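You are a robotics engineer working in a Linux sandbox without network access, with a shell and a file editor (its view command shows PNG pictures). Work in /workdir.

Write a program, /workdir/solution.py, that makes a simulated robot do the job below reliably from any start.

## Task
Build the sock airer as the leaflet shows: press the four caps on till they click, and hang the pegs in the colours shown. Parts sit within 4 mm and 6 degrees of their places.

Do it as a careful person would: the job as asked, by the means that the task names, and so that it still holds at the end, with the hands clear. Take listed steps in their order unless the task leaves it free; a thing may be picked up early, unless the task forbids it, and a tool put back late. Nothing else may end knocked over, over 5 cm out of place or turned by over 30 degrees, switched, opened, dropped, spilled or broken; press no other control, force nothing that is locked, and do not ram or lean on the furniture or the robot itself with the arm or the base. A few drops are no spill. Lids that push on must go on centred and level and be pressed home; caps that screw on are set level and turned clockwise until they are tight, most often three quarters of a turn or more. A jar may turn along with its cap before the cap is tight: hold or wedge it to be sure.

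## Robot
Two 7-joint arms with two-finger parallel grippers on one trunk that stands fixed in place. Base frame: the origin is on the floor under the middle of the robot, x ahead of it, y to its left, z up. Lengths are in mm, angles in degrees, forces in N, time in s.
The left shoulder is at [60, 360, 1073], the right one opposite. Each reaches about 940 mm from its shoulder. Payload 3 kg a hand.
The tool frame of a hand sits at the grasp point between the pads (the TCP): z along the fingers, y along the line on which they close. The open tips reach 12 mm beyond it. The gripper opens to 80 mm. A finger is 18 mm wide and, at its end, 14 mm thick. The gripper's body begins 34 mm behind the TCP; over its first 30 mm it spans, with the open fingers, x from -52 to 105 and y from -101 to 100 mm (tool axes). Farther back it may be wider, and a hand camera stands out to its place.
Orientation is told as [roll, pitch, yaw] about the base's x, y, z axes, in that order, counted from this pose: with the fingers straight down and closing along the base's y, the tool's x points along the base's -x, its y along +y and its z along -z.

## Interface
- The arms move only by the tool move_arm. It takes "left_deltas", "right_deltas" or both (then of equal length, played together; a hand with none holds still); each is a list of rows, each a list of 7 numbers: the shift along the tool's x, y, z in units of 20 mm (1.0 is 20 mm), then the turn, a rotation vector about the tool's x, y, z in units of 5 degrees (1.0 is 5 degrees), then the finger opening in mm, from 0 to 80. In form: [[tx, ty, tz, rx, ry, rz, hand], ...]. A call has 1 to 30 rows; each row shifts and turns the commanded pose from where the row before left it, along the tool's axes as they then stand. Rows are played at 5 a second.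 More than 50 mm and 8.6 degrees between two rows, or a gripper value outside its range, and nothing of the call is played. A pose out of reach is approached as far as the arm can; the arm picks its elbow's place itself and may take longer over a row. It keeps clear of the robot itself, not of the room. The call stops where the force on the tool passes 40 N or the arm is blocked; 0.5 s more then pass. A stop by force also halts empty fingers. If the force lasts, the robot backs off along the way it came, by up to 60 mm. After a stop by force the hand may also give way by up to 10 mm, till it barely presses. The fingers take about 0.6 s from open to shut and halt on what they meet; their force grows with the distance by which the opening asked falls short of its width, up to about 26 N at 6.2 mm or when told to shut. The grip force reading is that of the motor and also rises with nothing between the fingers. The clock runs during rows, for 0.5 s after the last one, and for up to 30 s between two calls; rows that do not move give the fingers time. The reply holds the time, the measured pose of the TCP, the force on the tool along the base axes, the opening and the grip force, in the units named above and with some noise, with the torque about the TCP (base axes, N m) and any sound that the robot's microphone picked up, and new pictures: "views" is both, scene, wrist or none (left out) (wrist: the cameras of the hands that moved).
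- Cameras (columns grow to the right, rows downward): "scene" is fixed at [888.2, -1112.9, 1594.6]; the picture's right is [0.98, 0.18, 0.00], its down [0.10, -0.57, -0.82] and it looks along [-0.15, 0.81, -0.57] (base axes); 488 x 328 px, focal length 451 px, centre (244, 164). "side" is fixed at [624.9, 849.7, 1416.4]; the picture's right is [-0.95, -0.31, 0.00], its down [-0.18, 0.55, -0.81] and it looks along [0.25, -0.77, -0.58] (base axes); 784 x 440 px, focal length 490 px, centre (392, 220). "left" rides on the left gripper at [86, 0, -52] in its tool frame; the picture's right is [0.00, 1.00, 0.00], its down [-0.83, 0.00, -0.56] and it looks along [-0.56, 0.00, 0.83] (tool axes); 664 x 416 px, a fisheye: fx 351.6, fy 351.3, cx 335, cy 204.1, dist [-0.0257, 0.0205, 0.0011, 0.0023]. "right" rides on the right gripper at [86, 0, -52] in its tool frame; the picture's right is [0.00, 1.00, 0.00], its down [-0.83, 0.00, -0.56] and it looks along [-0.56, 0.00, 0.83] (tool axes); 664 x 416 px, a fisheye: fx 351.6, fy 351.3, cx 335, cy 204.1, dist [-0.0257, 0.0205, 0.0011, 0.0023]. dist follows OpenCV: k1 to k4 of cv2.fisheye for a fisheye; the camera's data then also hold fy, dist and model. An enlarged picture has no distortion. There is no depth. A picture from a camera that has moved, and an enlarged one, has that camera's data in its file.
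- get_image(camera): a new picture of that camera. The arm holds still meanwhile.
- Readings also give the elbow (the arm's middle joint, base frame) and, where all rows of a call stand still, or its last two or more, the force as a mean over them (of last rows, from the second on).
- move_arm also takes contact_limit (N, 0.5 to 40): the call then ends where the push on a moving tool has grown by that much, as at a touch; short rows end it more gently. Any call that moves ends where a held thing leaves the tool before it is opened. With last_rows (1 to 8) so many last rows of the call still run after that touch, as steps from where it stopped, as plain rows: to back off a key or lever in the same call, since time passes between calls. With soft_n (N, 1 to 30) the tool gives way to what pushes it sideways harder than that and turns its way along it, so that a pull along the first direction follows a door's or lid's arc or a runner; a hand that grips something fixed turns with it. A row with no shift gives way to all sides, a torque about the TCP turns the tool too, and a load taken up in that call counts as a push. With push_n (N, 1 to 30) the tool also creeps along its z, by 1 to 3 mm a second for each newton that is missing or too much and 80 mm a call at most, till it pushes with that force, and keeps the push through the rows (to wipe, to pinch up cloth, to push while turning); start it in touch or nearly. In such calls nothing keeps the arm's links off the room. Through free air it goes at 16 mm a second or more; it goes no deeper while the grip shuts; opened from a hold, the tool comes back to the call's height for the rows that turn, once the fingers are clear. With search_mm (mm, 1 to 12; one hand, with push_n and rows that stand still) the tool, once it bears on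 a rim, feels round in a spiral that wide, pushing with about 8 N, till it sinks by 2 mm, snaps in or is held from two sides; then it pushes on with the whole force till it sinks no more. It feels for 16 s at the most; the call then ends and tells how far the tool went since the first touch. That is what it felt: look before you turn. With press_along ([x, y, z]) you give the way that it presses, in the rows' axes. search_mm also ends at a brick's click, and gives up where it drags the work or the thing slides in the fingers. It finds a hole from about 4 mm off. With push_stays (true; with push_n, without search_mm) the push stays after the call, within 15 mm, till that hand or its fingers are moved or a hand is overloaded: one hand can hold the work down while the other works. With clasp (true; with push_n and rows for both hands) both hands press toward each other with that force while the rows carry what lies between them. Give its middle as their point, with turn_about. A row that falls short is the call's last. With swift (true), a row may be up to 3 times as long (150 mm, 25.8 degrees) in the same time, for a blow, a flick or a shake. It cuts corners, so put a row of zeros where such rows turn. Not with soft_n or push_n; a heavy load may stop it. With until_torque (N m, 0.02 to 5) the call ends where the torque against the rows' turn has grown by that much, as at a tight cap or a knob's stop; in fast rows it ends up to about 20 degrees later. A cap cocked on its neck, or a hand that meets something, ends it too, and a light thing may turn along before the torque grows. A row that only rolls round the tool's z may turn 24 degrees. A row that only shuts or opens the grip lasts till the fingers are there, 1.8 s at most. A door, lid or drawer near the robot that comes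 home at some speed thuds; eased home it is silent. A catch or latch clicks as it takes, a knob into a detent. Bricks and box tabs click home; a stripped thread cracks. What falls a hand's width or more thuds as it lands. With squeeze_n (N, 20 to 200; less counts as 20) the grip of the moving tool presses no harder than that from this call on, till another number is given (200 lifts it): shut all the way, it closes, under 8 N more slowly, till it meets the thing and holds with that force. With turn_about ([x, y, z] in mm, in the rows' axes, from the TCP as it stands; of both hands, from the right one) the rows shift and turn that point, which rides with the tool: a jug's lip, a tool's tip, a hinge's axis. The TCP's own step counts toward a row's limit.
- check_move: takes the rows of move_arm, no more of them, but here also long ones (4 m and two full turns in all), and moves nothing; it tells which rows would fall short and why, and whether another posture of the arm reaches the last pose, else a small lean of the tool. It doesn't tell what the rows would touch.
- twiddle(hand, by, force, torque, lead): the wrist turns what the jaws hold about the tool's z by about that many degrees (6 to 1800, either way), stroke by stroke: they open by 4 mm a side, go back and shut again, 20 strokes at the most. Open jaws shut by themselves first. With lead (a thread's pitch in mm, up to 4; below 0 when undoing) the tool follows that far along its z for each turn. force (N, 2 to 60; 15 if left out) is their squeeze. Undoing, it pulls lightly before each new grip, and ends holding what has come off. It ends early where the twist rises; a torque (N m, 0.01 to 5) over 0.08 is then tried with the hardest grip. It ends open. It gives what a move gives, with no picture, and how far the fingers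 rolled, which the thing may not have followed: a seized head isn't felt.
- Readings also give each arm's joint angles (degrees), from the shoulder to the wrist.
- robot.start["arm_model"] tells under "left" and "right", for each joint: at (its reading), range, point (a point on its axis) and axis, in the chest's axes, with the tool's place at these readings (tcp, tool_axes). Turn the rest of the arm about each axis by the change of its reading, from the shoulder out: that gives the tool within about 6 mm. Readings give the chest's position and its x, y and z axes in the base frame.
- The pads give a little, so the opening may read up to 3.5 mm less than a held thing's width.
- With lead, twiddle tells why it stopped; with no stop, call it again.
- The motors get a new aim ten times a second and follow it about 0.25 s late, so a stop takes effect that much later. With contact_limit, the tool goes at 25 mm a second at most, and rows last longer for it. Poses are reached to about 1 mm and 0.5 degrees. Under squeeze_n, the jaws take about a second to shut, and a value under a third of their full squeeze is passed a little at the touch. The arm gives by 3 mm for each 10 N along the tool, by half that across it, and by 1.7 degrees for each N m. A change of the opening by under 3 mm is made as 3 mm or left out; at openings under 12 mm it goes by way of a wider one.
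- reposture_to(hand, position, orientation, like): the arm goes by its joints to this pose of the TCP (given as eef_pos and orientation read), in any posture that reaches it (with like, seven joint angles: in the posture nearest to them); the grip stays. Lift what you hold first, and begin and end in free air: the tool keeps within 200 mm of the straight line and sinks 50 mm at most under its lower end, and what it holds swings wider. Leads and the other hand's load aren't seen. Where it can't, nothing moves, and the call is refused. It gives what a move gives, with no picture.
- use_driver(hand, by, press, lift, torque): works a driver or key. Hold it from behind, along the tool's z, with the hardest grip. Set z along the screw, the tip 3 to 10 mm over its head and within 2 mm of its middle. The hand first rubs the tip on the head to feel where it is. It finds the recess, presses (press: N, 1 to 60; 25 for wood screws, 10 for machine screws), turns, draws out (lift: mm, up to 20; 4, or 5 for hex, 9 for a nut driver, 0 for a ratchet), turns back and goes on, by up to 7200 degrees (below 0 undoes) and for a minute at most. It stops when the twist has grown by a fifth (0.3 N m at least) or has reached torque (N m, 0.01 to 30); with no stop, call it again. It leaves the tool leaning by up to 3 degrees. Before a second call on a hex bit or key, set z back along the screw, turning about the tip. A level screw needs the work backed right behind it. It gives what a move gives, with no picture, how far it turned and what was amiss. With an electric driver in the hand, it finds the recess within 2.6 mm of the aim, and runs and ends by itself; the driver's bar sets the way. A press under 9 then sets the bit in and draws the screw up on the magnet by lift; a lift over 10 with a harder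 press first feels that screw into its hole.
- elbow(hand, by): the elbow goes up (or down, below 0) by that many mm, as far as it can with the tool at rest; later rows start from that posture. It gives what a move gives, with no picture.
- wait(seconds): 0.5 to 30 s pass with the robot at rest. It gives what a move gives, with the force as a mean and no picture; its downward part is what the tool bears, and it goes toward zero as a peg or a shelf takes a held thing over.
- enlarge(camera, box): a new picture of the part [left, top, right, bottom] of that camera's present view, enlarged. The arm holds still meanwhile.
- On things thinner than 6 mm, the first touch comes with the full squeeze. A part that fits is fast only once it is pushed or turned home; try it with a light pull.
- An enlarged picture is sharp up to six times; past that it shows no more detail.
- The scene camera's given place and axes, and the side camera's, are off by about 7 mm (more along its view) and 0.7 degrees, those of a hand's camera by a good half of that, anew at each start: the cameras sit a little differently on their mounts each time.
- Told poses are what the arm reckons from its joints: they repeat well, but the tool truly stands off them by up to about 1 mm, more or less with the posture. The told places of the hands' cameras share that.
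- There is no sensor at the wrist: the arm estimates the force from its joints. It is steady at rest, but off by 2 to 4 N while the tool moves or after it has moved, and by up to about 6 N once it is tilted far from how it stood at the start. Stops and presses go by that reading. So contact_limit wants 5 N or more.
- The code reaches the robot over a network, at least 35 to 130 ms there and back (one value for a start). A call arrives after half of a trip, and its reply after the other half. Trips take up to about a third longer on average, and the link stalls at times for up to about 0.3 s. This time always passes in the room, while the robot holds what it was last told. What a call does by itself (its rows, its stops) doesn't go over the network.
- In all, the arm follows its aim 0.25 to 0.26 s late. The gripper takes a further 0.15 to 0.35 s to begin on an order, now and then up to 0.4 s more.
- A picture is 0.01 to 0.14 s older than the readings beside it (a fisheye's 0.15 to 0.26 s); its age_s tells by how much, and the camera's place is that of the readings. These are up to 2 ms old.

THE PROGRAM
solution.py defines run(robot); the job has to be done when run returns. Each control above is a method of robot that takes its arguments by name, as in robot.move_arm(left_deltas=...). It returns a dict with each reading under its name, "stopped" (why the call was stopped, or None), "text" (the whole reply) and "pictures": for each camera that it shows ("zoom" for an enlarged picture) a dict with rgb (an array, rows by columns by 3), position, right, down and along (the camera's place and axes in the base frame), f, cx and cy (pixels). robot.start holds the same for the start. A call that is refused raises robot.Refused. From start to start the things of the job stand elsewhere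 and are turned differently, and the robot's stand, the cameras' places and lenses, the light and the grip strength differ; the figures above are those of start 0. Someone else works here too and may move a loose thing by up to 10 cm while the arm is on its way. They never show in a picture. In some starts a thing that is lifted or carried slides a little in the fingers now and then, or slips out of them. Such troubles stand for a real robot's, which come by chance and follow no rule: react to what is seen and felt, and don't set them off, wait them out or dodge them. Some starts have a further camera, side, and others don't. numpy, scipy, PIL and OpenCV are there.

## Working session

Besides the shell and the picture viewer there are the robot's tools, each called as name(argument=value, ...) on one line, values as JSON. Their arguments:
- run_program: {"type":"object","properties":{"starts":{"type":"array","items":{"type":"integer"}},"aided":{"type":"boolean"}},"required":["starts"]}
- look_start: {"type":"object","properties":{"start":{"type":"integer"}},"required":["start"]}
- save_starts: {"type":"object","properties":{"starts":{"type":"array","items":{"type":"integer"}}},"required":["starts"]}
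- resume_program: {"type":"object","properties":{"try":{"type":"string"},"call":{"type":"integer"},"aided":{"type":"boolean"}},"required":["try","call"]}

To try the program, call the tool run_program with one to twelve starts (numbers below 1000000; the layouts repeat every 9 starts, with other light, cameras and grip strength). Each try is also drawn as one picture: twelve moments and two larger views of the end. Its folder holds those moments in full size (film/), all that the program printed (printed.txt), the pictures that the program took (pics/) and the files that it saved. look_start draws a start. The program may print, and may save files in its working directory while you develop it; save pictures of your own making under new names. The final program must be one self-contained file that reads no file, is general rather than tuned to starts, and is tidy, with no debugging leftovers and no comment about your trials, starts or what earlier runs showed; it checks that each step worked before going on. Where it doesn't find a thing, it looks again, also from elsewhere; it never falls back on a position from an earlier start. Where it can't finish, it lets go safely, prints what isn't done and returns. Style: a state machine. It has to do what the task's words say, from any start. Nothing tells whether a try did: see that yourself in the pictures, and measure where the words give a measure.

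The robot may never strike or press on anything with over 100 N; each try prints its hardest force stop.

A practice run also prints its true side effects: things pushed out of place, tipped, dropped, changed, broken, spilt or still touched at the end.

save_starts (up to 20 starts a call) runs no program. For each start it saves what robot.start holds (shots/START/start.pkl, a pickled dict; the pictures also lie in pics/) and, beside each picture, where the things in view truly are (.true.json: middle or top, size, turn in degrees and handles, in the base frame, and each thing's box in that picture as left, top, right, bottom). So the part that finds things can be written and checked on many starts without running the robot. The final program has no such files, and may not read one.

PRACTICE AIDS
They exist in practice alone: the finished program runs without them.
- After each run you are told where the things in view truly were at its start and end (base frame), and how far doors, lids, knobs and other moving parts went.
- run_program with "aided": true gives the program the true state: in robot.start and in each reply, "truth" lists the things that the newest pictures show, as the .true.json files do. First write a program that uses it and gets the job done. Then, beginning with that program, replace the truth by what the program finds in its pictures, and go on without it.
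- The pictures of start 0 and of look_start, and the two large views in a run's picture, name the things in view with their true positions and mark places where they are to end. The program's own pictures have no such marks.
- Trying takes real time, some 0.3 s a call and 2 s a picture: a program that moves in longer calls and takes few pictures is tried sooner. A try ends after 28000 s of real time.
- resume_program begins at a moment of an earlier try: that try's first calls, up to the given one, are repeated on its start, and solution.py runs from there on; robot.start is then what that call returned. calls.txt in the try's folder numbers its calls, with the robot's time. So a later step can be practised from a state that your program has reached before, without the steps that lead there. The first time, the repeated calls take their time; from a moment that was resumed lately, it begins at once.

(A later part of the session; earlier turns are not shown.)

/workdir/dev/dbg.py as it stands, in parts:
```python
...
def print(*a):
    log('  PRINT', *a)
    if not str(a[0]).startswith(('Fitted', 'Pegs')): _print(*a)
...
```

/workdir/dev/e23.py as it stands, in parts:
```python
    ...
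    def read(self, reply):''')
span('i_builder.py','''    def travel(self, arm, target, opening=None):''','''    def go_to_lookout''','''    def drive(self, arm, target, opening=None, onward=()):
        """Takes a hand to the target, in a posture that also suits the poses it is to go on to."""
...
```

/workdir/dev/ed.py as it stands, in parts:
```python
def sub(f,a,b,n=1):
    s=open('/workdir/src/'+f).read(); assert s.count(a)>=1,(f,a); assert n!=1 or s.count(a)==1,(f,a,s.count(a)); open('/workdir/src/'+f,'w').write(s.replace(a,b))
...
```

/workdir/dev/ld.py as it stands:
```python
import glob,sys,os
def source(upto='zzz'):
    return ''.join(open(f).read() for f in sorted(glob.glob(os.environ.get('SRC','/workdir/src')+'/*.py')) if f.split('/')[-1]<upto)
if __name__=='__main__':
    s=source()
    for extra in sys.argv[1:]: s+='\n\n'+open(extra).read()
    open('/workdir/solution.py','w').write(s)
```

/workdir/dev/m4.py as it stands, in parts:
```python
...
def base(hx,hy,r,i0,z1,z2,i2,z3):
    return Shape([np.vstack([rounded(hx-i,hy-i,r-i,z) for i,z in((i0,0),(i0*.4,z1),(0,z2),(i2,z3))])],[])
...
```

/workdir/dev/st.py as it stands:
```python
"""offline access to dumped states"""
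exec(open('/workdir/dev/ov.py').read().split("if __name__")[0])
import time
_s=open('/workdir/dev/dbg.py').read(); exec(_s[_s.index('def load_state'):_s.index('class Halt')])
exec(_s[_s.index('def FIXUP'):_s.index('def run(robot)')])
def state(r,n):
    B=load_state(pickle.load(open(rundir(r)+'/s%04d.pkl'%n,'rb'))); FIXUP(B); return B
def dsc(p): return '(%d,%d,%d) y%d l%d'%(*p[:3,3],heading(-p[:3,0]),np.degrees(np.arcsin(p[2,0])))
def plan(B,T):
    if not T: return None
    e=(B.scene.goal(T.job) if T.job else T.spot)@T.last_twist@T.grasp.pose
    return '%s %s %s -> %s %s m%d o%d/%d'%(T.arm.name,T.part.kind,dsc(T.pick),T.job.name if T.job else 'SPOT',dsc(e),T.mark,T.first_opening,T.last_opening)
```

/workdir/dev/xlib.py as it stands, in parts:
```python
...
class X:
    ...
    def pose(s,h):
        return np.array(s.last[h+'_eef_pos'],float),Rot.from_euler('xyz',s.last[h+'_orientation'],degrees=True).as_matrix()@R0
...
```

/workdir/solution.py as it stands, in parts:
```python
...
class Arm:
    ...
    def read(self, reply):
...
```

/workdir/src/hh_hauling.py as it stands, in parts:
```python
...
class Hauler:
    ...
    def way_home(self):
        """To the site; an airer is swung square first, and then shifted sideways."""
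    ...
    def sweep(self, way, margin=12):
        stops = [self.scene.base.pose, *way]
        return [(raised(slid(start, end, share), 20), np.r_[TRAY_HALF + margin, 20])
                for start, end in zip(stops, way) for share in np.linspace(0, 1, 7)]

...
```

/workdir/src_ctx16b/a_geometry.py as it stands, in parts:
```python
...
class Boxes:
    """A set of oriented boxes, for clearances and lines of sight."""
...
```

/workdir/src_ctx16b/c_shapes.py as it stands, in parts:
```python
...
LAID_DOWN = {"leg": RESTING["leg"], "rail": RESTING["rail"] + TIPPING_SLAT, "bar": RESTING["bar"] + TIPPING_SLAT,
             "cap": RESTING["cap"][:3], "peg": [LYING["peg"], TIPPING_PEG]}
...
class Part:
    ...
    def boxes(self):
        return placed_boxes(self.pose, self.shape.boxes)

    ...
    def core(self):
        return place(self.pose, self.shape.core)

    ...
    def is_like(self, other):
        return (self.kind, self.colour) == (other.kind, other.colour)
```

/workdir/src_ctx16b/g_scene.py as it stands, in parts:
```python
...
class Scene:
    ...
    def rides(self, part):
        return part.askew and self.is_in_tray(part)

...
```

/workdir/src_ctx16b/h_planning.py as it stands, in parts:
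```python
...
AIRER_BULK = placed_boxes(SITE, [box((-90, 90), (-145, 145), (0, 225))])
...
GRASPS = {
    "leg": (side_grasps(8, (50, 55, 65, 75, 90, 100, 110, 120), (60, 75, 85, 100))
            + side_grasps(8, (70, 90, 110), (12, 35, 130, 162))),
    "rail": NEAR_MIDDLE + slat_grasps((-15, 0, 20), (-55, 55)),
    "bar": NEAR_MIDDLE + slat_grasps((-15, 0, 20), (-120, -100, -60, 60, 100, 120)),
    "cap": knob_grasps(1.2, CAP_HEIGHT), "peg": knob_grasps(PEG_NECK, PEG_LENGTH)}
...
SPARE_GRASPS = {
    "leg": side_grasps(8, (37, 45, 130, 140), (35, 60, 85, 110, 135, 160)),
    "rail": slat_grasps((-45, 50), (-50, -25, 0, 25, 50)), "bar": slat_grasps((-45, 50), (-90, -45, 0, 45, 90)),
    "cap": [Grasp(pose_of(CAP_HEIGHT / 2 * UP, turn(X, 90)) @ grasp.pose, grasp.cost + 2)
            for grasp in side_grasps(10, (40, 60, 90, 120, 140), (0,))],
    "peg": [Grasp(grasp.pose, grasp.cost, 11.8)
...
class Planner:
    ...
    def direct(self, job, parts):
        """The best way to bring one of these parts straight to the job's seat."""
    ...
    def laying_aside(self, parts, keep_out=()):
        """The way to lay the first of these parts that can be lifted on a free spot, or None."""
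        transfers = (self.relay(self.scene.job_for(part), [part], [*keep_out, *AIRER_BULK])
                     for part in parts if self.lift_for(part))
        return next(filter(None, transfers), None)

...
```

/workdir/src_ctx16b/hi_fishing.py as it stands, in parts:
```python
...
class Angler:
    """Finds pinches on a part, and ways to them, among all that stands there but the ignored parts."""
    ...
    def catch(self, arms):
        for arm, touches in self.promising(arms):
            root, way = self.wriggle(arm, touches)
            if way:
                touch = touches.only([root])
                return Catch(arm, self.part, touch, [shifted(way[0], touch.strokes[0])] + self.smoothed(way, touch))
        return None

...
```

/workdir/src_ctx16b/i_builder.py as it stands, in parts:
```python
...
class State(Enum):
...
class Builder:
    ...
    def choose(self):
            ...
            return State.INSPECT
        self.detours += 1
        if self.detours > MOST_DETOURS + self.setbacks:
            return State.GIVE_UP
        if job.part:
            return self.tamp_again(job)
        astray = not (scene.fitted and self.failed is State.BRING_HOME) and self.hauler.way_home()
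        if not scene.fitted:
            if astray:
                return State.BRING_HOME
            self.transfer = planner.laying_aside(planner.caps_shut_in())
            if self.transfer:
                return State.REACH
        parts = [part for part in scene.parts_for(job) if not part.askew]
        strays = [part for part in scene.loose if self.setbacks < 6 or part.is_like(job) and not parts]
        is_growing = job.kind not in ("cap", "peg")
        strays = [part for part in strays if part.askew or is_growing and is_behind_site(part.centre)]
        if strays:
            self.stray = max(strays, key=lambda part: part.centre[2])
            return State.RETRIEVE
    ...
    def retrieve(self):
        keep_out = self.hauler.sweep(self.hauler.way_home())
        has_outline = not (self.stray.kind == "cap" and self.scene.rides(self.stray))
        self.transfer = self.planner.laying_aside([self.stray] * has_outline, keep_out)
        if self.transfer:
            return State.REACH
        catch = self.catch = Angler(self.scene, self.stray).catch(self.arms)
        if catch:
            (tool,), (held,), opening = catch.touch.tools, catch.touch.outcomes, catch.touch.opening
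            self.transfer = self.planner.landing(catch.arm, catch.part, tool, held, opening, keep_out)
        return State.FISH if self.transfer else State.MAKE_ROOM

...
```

```bash
cd /workdir/dev; export OMP_NUM_THREADS=1; grep -E "^RETRIEVE" ../runs/048_start700/log.txt | awk '{print $2}' | tr '\n' ' '; cat > t72.py <<'EOF'
from st import *
np.set_printoptions(precision=0,suppress=True)
for n in map(int,sys.argv[1:]):
    B=state('048_700',n); S=B.scene; P=B.planner; part=B.stray
    keep=B.hauler.sweep(B.hauler.way_home())
    picks=[round(P.picks(a,part,GRASPS['bar']+SPARE_GRASPS['bar']).marks.max()) for a in B.arms]
    spots,_=P.spots(part,LAID_DOWN['bar'][0],Boxes(S.boxes(part)+keep+AIRER_BULK),part.centre)
    c=Angler(S,part).catch(B.arms)
    print(n,'base',S.base.pose[:2,3],'bar',part.core[[0,-1],:2].round().tolist(),'picks',picks,'spots right/left',(spots[:,1,3]<0).sum(),(spots[:,1,3]>0).sum(),'catch',c and c.arm.name,flush=True)
EOF
N=$(grep -E "^RETRIEVE" ../runs/048_start700/log.txt | awk '{print $2}' | tr -d '#' | tail -19 | awk 'NR%3==1' | tr '\n' ' '); timeout 200 python3 t72.py $N
```

```text
#292 #315 #341 #358 #391 #419 #438 #458 #491 #520 #534 #548 #569 #587 #610 #634 #652 #665 #682 #696 #717 #739 #759 #773 #788 #809 #831 #844 #866 #879 548 base [687.  60.] bar [[714.0, -193.0], [875.0, 3.0]] picks [31, -1000] spots right/left 5 208 catch right
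610 base [687.  60.] bar [[715.0, -192.0], [876.0, 4.0]] picks [31, -1000] spots right/left 5 210 catch right
665 base [687.  61.] bar [[701.0, -118.0], [949.0, -64.0]] picks [-1000, -1000] spots right/left 6 209 catch None
717 base [686. 133.] bar [[698.0, -77.0], [952.0, -71.0]] picks [-1000, -1000] spots right/left 6 146 catch right
773 base [686. 133.] bar [[689.0, -56.0], [942.0, -38.0]] picks [-1000, -1000] spots right/left 6 145 catch right
831 base [686. 133.] bar [[696.0, -55.0], [949.0, -34.0]] picks [-1000, -1000] spots right/left 6 144 catch right
879 base [687. 136.] bar [[714.0, -128.0], [967.0, -112.0]] picks [32, -1000] spots right/left 6 142 catch right
```

```bash
cd /workdir/dev; export OMP_NUM_THREADS=1; cp -r ../src ../src_ctx16c; cat > /tmp/e.py <<'EOF'
from ed import *
sub('i_builder.py','''        if astray:
            return State.BRING_HOME
        return State.SIGHT_SEAT if self.transfer.job and self.transfer.hides_seat else State.REACH
''','''        return State.BRING_HOME if astray else self.start_transfer()

    def start_transfer(self):
        return State.SIGHT_SEAT if self.transfer.job and self.transfer.hides_seat else State.REACH
''')
sub('i_builder.py','''        keep_out = self.hauler.sweep(self.hauler.way_home())
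        has_outline = not (self.stray.kind == "cap" and self.scene.rides(self.stray))
        self.transfer = self.planner.laying_aside([self.stray] * has_outline, keep_out)
        if self.transfer:
            return State.REACH
        catch = self.catch = Angler(self.scene, self.stray).catch(self.arms)
''','''        """Lays the part aside, or fits it from where it lies, or else fishes for it."""
        scene, part, job = self.scene, self.stray, self.scene.next_job
        keep_out = self.hauler.sweep(self.hauler.way_home())
        has_outline = not (part.kind == "cap" and scene.rides(part))
        self.transfer = self.planner.laying_aside([part] * has_outline, keep_out)
        if not self.transfer and scene.fitted and has_outline and part.is_like(job) and not part.askew:
            self.transfer = self.planner.direct(job, [part])
        if self.transfer:
            return self.start_transfer()
        catch = self.catch = Angler(scene, part).catch(self.arms)
''')
EOF
PYTHONPATH=.:$PYTHONPATH python3 /tmp/e.py; grep -n "def direct" -A16 ../src/h_planning.py; cat > t73.py <<'EOF'
from st import *
for n in map(int,sys.argv[1:]):
    B=state('048_700',n); t=time.process_time(); s=B.retrieve()
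    print(n,s.name,plan(B,B.transfer),'%.0fs'%(time.process_time()-t),flush=True)
EOF
(timeout 150 python3 t73.py 419 491 534 > /tmp/a.log 2>&1 &); timeout 150 python3 t73.py 520 548 879; sleep 5; cat /tmp/a.log
```

```text
269:    def direct(self, job, parts):
270-        """The best way to bring one of these parts straight to the job's seat."""
271-        grasps, found = GRASPS[job.kind], []
272-        for arm in self.arms:
273-            last = self.seats(arm, job)
274-            if last.best().max() > UNFIT:
275-                found += [best_transfer(arm, part, self.picks(arm, part, grasps), last, seat_costs(job.kind, grasps))
276-                          for part in parts]
277-        transfer = top(found)
278-        if transfer:
279-            transfer.job = job
280-        return transfer
281-
282-    def roomiest_opening(self, transfer):
283-        """The opening that keeps the fingers farthest from both the part and its neighbours."""
284-        obstacles, rooms = Boxes(self.scene.boxes(transfer.part)), {}
285-        for slack in (3, 6, 9, 12):
520 MAKE_ROOM None 4s
548 MAKE_ROOM None 4s
879 SIGHT_SEAT right bar (815,-121,756) y-176 l39 -> far bar (761,114,948) y-87 l40 m34 o38/38 4s
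419 MAKE_ROOM None 4s
491 MAKE_ROOM None 4s
534 SIGHT_SEAT right bar (826,-126,756) y-105 l40 -> far bar (760,36,948) y-88 l40 m46 o38/38 2s
```

```bash
cd /workdir/dev; python3 ld.py; cp ../solution.py solution_049.py; cp -r ../src ../src_ctx16d; awk 'length>120{print FILENAME": "FNR}' ../solution.py; python3 -m pyflakes ../solution.py 2>/dev/null; python3 -c "
import ast;ast.parse(open('/workdir/solution.py').read())"; grep -nE "SPY|open\(|pickle|truth|TODO|debug" ../solution.py; diff solution_043.py ../solution.py | grep -c '^[<>]'; wc -l ../solution.py
```

```text
66
3099 ../solution.py
```

run_program(starts=[800,801,802,803,804,805], aided=false)

```text
start 800: the program ran to its end; ended at 907 s after 526 calls; force stops 0; side effects: none; picture: runs/049_start800/film.png
truly, at the start (base frame, mm): teal airer base middle [857.0, 19.0, 758.0], turned -77.0 degrees; white airer leg middle [830.0, 210.0, 748.0], turned -90.0 degrees; white airer leg middle [814.0, 272.0, 748.0], turned -89.0 degrees; white airer leg middle [821.0, 322.0, 748.0], turned -93.0 degrees; white airer leg middle [822.0, 394.0, 748.0], turned -85.0 degrees; grey end rail middle [624.0, 257.0, 746.0], turned -2.0 degrees; wooden peg bar middle [633.0, -105.0, 746.0], turned -89.0 degrees; grey end rail middle [667.0, 275.0, 746.0], turned -2.0 degrees; wooden peg bar middle [681.0, -27.0, 746.0], turned -88.0 degrees; red dolly peg middle [833.0, -236.0, 786.0], turned -83.0 degrees; red dolly peg middle [791.0, -287.0, 786.0], turned -83.0 degrees; yellow dolly peg middle [780.0, -197.0, 786.0], turned -83.0 degrees; yellow dolly peg middle [844.0, -326.0, 786.0], turned -83.0 degrees; purple dolly peg middle [796.0, -331.0, 786.0], turned -83.0 degrees;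 purple dolly peg middle [828.0, -192.0, 786.0], turned -83.0 degrees; blue dolly peg middle [839.0, -281.0, 786.0], turned -83.0 degrees
truly, at the end (base frame, mm): teal airer base middle [685.0, 3.0, 758.0], turned -89.0 degrees; white airer leg middle [611.0, 130.0, 852.0], turned -179.0 degrees; white airer leg middle [757.0, 132.0, 852.0], turned -179.0 degrees; white airer leg middle [614.0, -126.0, 852.0], turned -179.0 degrees; white airer leg middle [760.0, -124.0, 852.0], turned -89.0 degrees; grey end rail middle [683.0, 130.0, 926.0], turned -89.0 degrees; wooden peg bar middle [758.0, 4.0, 938.0], turned -89.0 degrees; grey end rail middle [687.0, -125.0, 926.0], turned -89.0 degrees; wooden peg bar middle [613.0, 1.0, 938.0], turned -89.0 degrees; red dolly peg middle [613.0, 27.0, 917.0], turned -83.0 degrees; red dolly peg middle [612.0, 76.0, 917.0], turned -37.0 degrees; yellow dolly peg middle [613.0, -74.0, 917.0], turned -38.0 degrees; yellow dolly peg middle [613.0, -24.0, 917.0], turned -82.0 degrees; purple dolly peg middle [758.0, 79.0, 917.0], turned -21.0 degrees; purple dolly peg middle [758.0, 29.0, 917.0], turned -82.0 degrees; blue dolly peg middle [759.0, -21.0, 917.0], turned -52.0 degrees
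Pegs from left to right: {'far': ['purple', 'purple', 'blue', 'blue'], 'near': ['red', 'red', 'yellow', 'yellow']}
Fitted the far right leg
Fitted the near right leg
Fitted the far left leg
Fitted the near left leg
Fitted the right rail
Fitted the left rail
Fitted the far bar
Fitted the near bar
Fitted the far left cap
Fitted the far right cap
Fitted the near left cap
Fitted the near right cap
Fitted the purple peg 1 of the far bar
Fitted the purple peg 2 of the far bar
Fitted the blue peg 3 of the far bar
Fitted the blue peg 4 of the far bar
Fitted the red peg 1 of the near bar
Fitted the red peg 2 of the near bar
Fitted the yellow peg 3 of the near bar
Fitted the yellow peg 4 of the near bar
The airer is built.

start 801: the program ran to its end; ended at 936 s after 534 calls; force stops 0; side effects: none; picture: runs/049_start801/film.png
truly, at the start (base frame, mm): teal airer base middle [836.0, 13.0, 758.0], turned -97.0 degrees; white airer leg middle [852.0, 216.0, 748.0], turned -84.0 degrees; white airer leg middle [830.0, 269.0, 748.0], turned -87.0 degrees; white airer leg middle [830.0, 310.0, 748.0], turned -90.0 degrees; white airer leg middle [849.0, 353.0, 748.0], turned -84.0 degrees; grey end rail middle [624.0, 291.0, 746.0], turned 3.0 degrees; wooden peg bar middle [619.0, -12.0, 746.0], turned -88.0 degrees; grey end rail middle [682.0, 244.0, 746.0], turned -7.0 degrees; wooden peg bar middle [681.0, -43.0, 746.0], turned -86.0 degrees; red dolly peg middle [826.0, -249.0, 786.0], turned -76.0 degrees; red dolly peg middle [790.0, -304.0, 786.0], turned -76.0 degrees; yellow dolly peg middle [769.0, -216.0, 786.0], turned -76.0 degrees; yellow dolly peg middle [848.0, -336.0, 786.0], turned -76.0 degrees; purple dolly peg middle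 [801.0, -347.0, 786.0], turned -76.0 degrees; purple dolly peg middle [815.0, -205.0, 786.0], turned -76.0 degrees; blue dolly peg middle [837.0, -292.0, 786.0], turned -76.0 degrees
truly, at the end (base frame, mm): teal airer base middle [687.0, 7.0, 758.0], turned -90.0 degrees; white airer leg middle [760.0, 135.0, 852.0], turned 180.0 degrees; white airer leg middle [614.0, 135.0, 852.0], turned 180.0 degrees; white airer leg middle [614.0, -121.0, 852.0], turned 180.0 degrees; white airer leg middle [760.0, -121.0, 852.0], turned -90.0 degrees; grey end rail middle [687.0, 135.0, 926.0], turned -90.0 degrees; wooden peg bar middle [614.0, 7.0, 938.0], turned -90.0 degrees; grey end rail middle [687.0, -122.0, 926.0], turned 90.0 degrees; wooden peg bar middle [760.0, 7.0, 938.0], turned -90.0 degrees; red dolly peg middle [614.0, 31.0, 917.0], turned -76.0 degrees; red dolly peg middle [614.0, 81.0, 917.0], turned -16.0 degrees; yellow dolly peg middle [615.0, -19.0, 917.0], turned -31.0 degrees; yellow dolly peg middle [615.0, -69.0, 917.0], turned -91.0 degrees; purple dolly peg middle [761.0, 83.0, 917.0], turned -46.0 degrees; purple dolly peg middle [761.0, 32.0, 917.0], turned -76.0 degrees; blue dolly peg middle [761.0, -68.0, 917.0], turned -61.0 degrees
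Pegs from left to right: {'far': ['purple', 'purple', 'blue', 'blue'], 'near': ['red', 'red', 'yellow', 'yellow']}
Setback in REACH: the leg is not where it was
Fitted the far right leg
Fitted the near right leg
Fitted the far left leg
Fitted the near left leg
Fitted the right rail
Fitted the left rail
Fitted the far bar
Fitted the near bar
Fitted the far left cap
Fitted the far right cap
Fitted the near left cap
Fitted the near right cap
Fitted the purple peg 1 of the far bar
Fitted the purple peg 2 of the far bar
Fitted the blue peg 3 of the far bar
Fitted the blue peg 4 of the far bar
Fitted the red peg 1 of the near bar
Fitted the red peg 2 of the near bar
Fitted the yellow peg 3 of the near bar
Fitted the yellow peg 4 of the near bar
The airer is built.

start 802: the program ran to its end; ended at 917 s after 524 calls; force stops 0; side effects: none; picture: runs/049_start802/film.png
truly, at the start (base frame, mm): teal airer base middle [848.0, 16.0, 758.0], turned -102.0 degrees; white airer leg middle [843.0, 221.0, 748.0], turned -87.0 degrees; white airer leg middle [830.0, 260.0, 748.0], turned -90.0 degrees; white airer leg middle [818.0, 305.0, 748.0], turned -86.0 degrees; white airer leg middle [825.0, 387.0, 748.0], turned -95.0 degrees; grey end rail middle [625.0, 284.0, 746.0], turned -2.0 degrees; wooden peg bar middle [640.0, -95.0, 746.0], turned -93.0 degrees; grey end rail middle [678.0, 301.0, 746.0], turned 0.0 degrees; wooden peg bar middle [687.0, 0.0, 746.0], turned -90.0 degrees; red dolly peg middle [875.0, -291.0, 786.0], turned -104.0 degrees; red dolly peg middle [818.0, -323.0, 786.0], turned -104.0 degrees; yellow dolly peg middle [839.0, -236.0, 786.0], turned -104.0 degrees; yellow dolly peg middle [854.0, -378.0, 786.0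], turned -104.0 degrees; purple dolly peg middle [807.0, -367.0, 786.0], turned -104.0 degrees; purple dolly peg middle [886.0, -247.0, 786.0], turned -104.0 degrees; blue dolly peg middle [864.0, -335.0, 786.0], turned -104.0 degrees
truly, at the end (base frame, mm): teal airer base middle [689.0, 6.0, 758.0], turned -90.0 degrees; white airer leg middle [617.0, 135.0, 852.0], turned 180.0 degrees; white airer leg middle [763.0, 133.0, 852.0], turned 179.0 degrees; white airer leg middle [761.0, -123.0, 852.0], turned -91.0 degrees; white airer leg middle [616.0, -121.0, 852.0], turned 180.0 degrees; grey end rail middle [690.0, 134.0, 926.0], turned -91.0 degrees; wooden peg bar middle [617.0, 7.0, 938.0], turned -90.0 degrees; grey end rail middle [688.0, -121.0, 926.0], turned -91.0 degrees; wooden peg bar middle [762.0, 6.0, 938.0], turned -90.0 degrees; red dolly peg middle [616.0, 33.0, 917.0], turned -104.0 degrees; red dolly peg middle [617.0, 81.0, 917.0], turned -44.0 degrees; yellow dolly peg middle [617.0, -18.0, 917.0], turned -120.0 degrees; yellow dolly peg middle [617.0, -68.0, 917.0], turned -120.0 degrees; purple dolly peg middle [763.0, 82.0, 917.0], turned -59.0 degrees; purple dolly peg middle [762.0, 31.0, 917.0], turned -74.0 degrees; blue dolly peg middle [762.0, -69.0, 917.0], turned -89.0 degrees
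Pegs from left to right: {'far': ['purple', 'purple', 'blue', 'blue'], 'near': ['red', 'red', 'yellow', 'yellow']}
Fitted the far right leg
Fitted the near right leg
Fitted the far left leg
Fitted the near left leg
Fitted the right rail
Fitted the left rail
Fitted the far bar
Fitted the near bar
Fitted the far left cap
Fitted the far right cap
Fitted the near left cap
Fitted the near right cap
Fitted the purple peg 1 of the far bar
Fitted the purple peg 2 of the far bar
Fitted the blue peg 3 of the far bar
Fitted the blue peg 4 of the far bar
Fitted the red peg 1 of the near bar
Setback in REACH: the peg is not where it was
Fitted the red peg 2 of the near bar
Fitted the yellow peg 3 of the near bar
Fitted the yellow peg 4 of the near bar
The airer is built.

start 803: the program ran to its end; ended at 900 s after 529 calls; force stops 0; side effects: none; picture: runs/049_start803/film.png
truly, at the start (base frame, mm): teal airer base middle [852.0, -5.0, 758.0], turned -76.0 degrees; white airer leg middle [897.0, 196.0, 748.0], turned -89.0 degrees; white airer leg middle [872.0, 241.0, 748.0], turned -85.0 degrees; white airer leg middle [845.0, 290.0, 748.0], turned -93.0 degrees; white airer leg middle [840.0, 362.0, 748.0], turned -95.0 degrees; grey end rail middle [611.0, 296.0, 746.0], turned 6.0 degrees; wooden peg bar middle [636.0, -65.0, 746.0], turned -88.0 degrees; grey end rail middle [672.0, 313.0, 746.0], turned -7.0 degrees; wooden peg bar middle [688.0, 15.0, 746.0], turned -92.0 degrees; red dolly peg middle [829.0, -308.0, 786.0], turned -88.0 degrees; red dolly peg middle [783.0, -355.0, 786.0], turned -88.0 degrees; yellow dolly peg middle [780.0, -265.0, 786.0], turned -88.0 degrees; yellow dolly peg middle [833.0, -398.0, 786.0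], turned -88.0 degrees; purple dolly peg middle [785.0, -400.0, 786.0], turned -88.0 degrees; purple dolly peg middle [828.0, -263.0, 786.0], turned -88.0 degrees; blue dolly peg middle [831.0, -353.0, 786.0], turned -88.0 degrees
truly, at the end (base frame, mm): teal airer base middle [687.0, -6.0, 758.0], turned -90.0 degrees; white airer leg middle [615.0, 123.0, 852.0], turned 180.0 degrees; white airer leg middle [761.0, 122.0, 852.0], turned 180.0 degrees; white airer leg middle [614.0, -133.0, 852.0], turned -180.0 degrees; white airer leg middle [759.0, -134.0, 852.0], turned -90.0 degrees; grey end rail middle [688.0, 122.0, 926.0], turned 89.0 degrees; wooden peg bar middle [615.0, -5.0, 938.0], turned -90.0 degrees; grey end rail middle [687.0, -134.0, 926.0], turned -91.0 degrees; wooden peg bar middle [760.0, -6.0, 938.0], turned -90.0 degrees; red dolly peg middle [615.0, 21.0, 917.0], turned -28.0 degrees; red dolly peg middle [616.0, 70.0, 917.0], turned -27.0 degrees; yellow dolly peg middle [616.0, -30.0, 917.0], turned -43.0 degrees; yellow dolly peg middle [615.0, -79.0, 917.0], turned -88.0 degrees; purple dolly peg middle [760.0, 69.0, 917.0], turned -28.0 degrees; purple dolly peg middle [760.0, 19.0, 917.0], turned -72.0 degrees; blue dolly peg middle [760.0, -30.0, 917.0], turned -42.0 degrees
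Pegs from left to right: {'far': ['purple', 'purple', 'blue', 'blue'], 'near': ['red', 'red', 'yellow', 'yellow']}
Fitted the far right leg
Fitted the near right leg
Fitted the far left leg
Fitted the near left leg
Fitted the right rail
Fitted the left rail
Fitted the far bar
Fitted the near bar
Fitted the far left cap
Fitted the far right cap
Fitted the near left cap
Fitted the near right cap
Fitted the purple peg 1 of the far bar
Fitted the purple peg 2 of the far bar
Fitted the blue peg 3 of the far bar
Fitted the blue peg 4 of the far bar
Fitted the red peg 1 of the near bar
Fitted the red peg 2 of the near bar
Fitted the yellow peg 3 of the near bar
Fitted the yellow peg 4 of the near bar
The airer is built.

start 804: the program ran to its end; ended at 977 s after 562 calls; force stops 0; side effects: none; picture: runs/049_start804/film.png
truly, at the start (base frame, mm): teal airer base middle [829.0, -2.0, 758.0], turned -85.0 degrees; white airer leg middle [825.0, 223.0, 748.0], turned -93.0 degrees; white airer leg middle [830.0, 260.0, 748.0], turned -90.0 degrees; white airer leg middle [829.0, 313.0, 748.0], turned -88.0 degrees; white airer leg middle [816.0, 371.0, 748.0], turned -94.0 degrees; grey end rail middle [626.0, 325.0, 746.0], turned 1.0 degrees; wooden peg bar middle [635.0, 42.0, 746.0], turned -89.0 degrees; grey end rail middle [667.0, 307.0, 746.0], turned 1.0 degrees; wooden peg bar middle [688.0, -51.0, 746.0], turned -89.0 degrees; red dolly peg middle [846.0, -318.0, 786.0], turned -61.0 degrees; red dolly peg middle [826.0, -381.0, 786.0], turned -61.0 degrees; yellow dolly peg middle [783.0, -302.0, 786.0], turned -61.0 degrees; yellow dolly peg middle [889.0, -397.0, 786.0], turned -61.0 degrees; purple dolly peg middle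 [847.0, -420.0, 786.0], turned -61.0 degrees; purple dolly peg middle [825.0, -279.0, 786.0], turned -61.0 degrees; blue dolly peg middle [868.0, -358.0, 786.0], turned -61.0 degrees
truly, at the end (base frame, mm): teal airer base middle [684.0, -2.0, 758.0], turned -89.0 degrees; white airer leg middle [608.0, 125.0, 852.0], turned -179.0 degrees; white airer leg middle [754.0, 128.0, 852.0], turned -179.0 degrees; white airer leg middle [614.0, -131.0, 852.0], turned -179.0 degrees; white airer leg middle [759.0, -128.0, 852.0], turned -89.0 degrees; grey end rail middle [680.0, 126.0, 926.0], turned -89.0 degrees; wooden peg bar middle [611.0, -3.0, 938.0], turned -89.0 degrees; grey end rail middle [686.0, -130.0, 926.0], turned -89.0 degrees; wooden peg bar middle [757.0, 0.0, 938.0], turned -89.0 degrees; red dolly peg middle [611.0, 21.0, 917.0], turned -60.0 degrees; red dolly peg middle [610.0, 71.0, 917.0], turned -15.0 degrees; yellow dolly peg middle [612.0, -29.0, 917.0], turned -15.0 degrees; yellow dolly peg middle [614.0, -79.0, 917.0], turned -75.0 degrees; purple dolly peg middle [758.0, 25.0, 917.0], turned -15.0 degrees; purple dolly peg middle [756.0, 75.0, 917.0], turned -30.0 degrees; blue dolly peg middle [760.0, -74.0, 917.0], turned -15.0 degrees
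Pegs from left to right: {'far': ['purple', 'purple', 'blue', 'blue'], 'near': ['red', 'red', 'yellow', 'yellow']}
Fitted the far right leg
Setback in REACH: the leg is not where it was
Fitted the near right leg
Fitted the far left leg
Fitted the near left leg
Setback in ALIGN: the rail sits badly in the left hand
Fitted the right rail
Fitted the left rail
Fitted the far bar
Fitted the near bar
Fitted the far left cap
Fitted the far right cap
Fitted the near left cap
Fitted the near right cap
Fitted the purple peg 1 of the far bar
Fitted the purple peg 2 of the far bar
Fitted the blue peg 3 of the far bar
Fitted the blue peg 4 of the far bar
Fitted the red peg 1 of the near bar
Fitted the red peg 2 of the near bar
Fitted the yellow peg 3 of the near bar
Fitted the yellow peg 4 of the near bar
The airer is built.

start 805: the program ran to its end; ended at 928 s after 540 calls; force stops 0; side effects: none; picture: runs/049_start805/film.png
truly, at the start (base frame, mm): teal airer base middle [848.0, 2.0, 758.0], turned -74.0 degrees; white airer leg middle [851.0, 219.0, 748.0], turned -96.0 degrees; white airer leg middle [849.0, 263.0, 748.0], turned -90.0 degrees; white airer leg middle [849.0, 296.0, 748.0], turned -90.0 degrees; white airer leg middle [857.0, 367.0, 748.0], turned -76.0 degrees; grey end rail middle [617.0, 312.0, 746.0], turned 12.0 degrees; wooden peg bar middle [627.0, 16.0, 746.0], turned -98.0 degrees; grey end rail middle [687.0, 285.0, 746.0], turned 9.0 degrees; wooden peg bar middle [687.0, 0.0, 746.0], turned -90.0 degrees; red dolly peg middle [824.0, -250.0, 786.0], turned -88.0 degrees; red dolly peg middle [778.0, -297.0, 786.0], turned -88.0 degrees; yellow dolly peg middle [774.0, -207.0, 786.0], turned -88.0 degrees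; yellow dolly peg middle [828.0, -340.0, 786.0], turned -88.0 degrees; purple dolly peg middle [780.0, -342.0, 786.0], turned -88.0 degrees; purple dolly peg middle [822.0, -205.0, 786.0], turned -88.0 degrees; blue dolly peg middle [826.0, -295.0, 786.0], turned -88.0 degrees
truly, at the end (base frame, mm): teal airer base middle [687.0, -8.0, 758.0], turned -90.0 degrees; white airer leg middle [614.0, -136.0, 852.0], turned 180.0 degrees; white airer leg middle [760.0, 119.0, 852.0], turned 180.0 degrees; white airer leg middle [615.0, 120.0, 852.0], turned 180.0 degrees; white airer leg middle [759.0, -137.0, 852.0], turned -90.0 degrees; grey end rail middle [688.0, 119.0, 926.0], turned 89.0 degrees; wooden peg bar middle [615.0, -7.0, 938.0], turned -90.0 degrees; grey end rail middle [687.0, -136.0, 926.0], turned -90.0 degrees; wooden peg bar middle [759.0, -9.0, 938.0], turned -90.0 degrees; red dolly peg middle [614.0, 17.0, 918.0], turned -88.0 degrees; red dolly peg middle [615.0, 67.0, 917.0], turned -22.0 degrees; yellow dolly peg middle [614.0, -83.0, 918.0], turned -45.0 degrees; yellow dolly peg middle [615.0, -32.0, 918.0], turned -88.0 degrees; purple dolly peg middle [759.0, 65.0, 918.0], turned -27.0 degrees; purple dolly peg middle [759.0, 15.0, 918.0], turned -87.0 degrees; blue dolly peg middle [759.0, -35.0, 918.0], turned -57.0 degrees
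Pegs from left to right: {'far': ['purple', 'purple', 'blue', 'blue'], 'near': ['red', 'red', 'yellow', 'yellow']}
Fitted the far right leg
Fitted the near right leg
Setback in REACH: the leg is not where it was
Fitted the far left leg
Fitted the near left leg
Fitted the right rail
Fitted the left rail
Fitted the far bar
Fitted the near bar
Fitted the far left cap
Fitted the far right cap
Fitted the near left cap
Fitted the near right cap
Fitted the purple peg 1 of the far bar
Fitted the purple peg 2 of the far bar
Fitted the blue peg 3 of the far bar
Fitted the blue peg 4 of the far bar
Fitted the red peg 1 of the near bar
Fitted the red peg 2 of the near bar
Fitted the yellow peg 3 of the near bar
Fitted the yellow peg 4 of the near bar
The airer is built.
```

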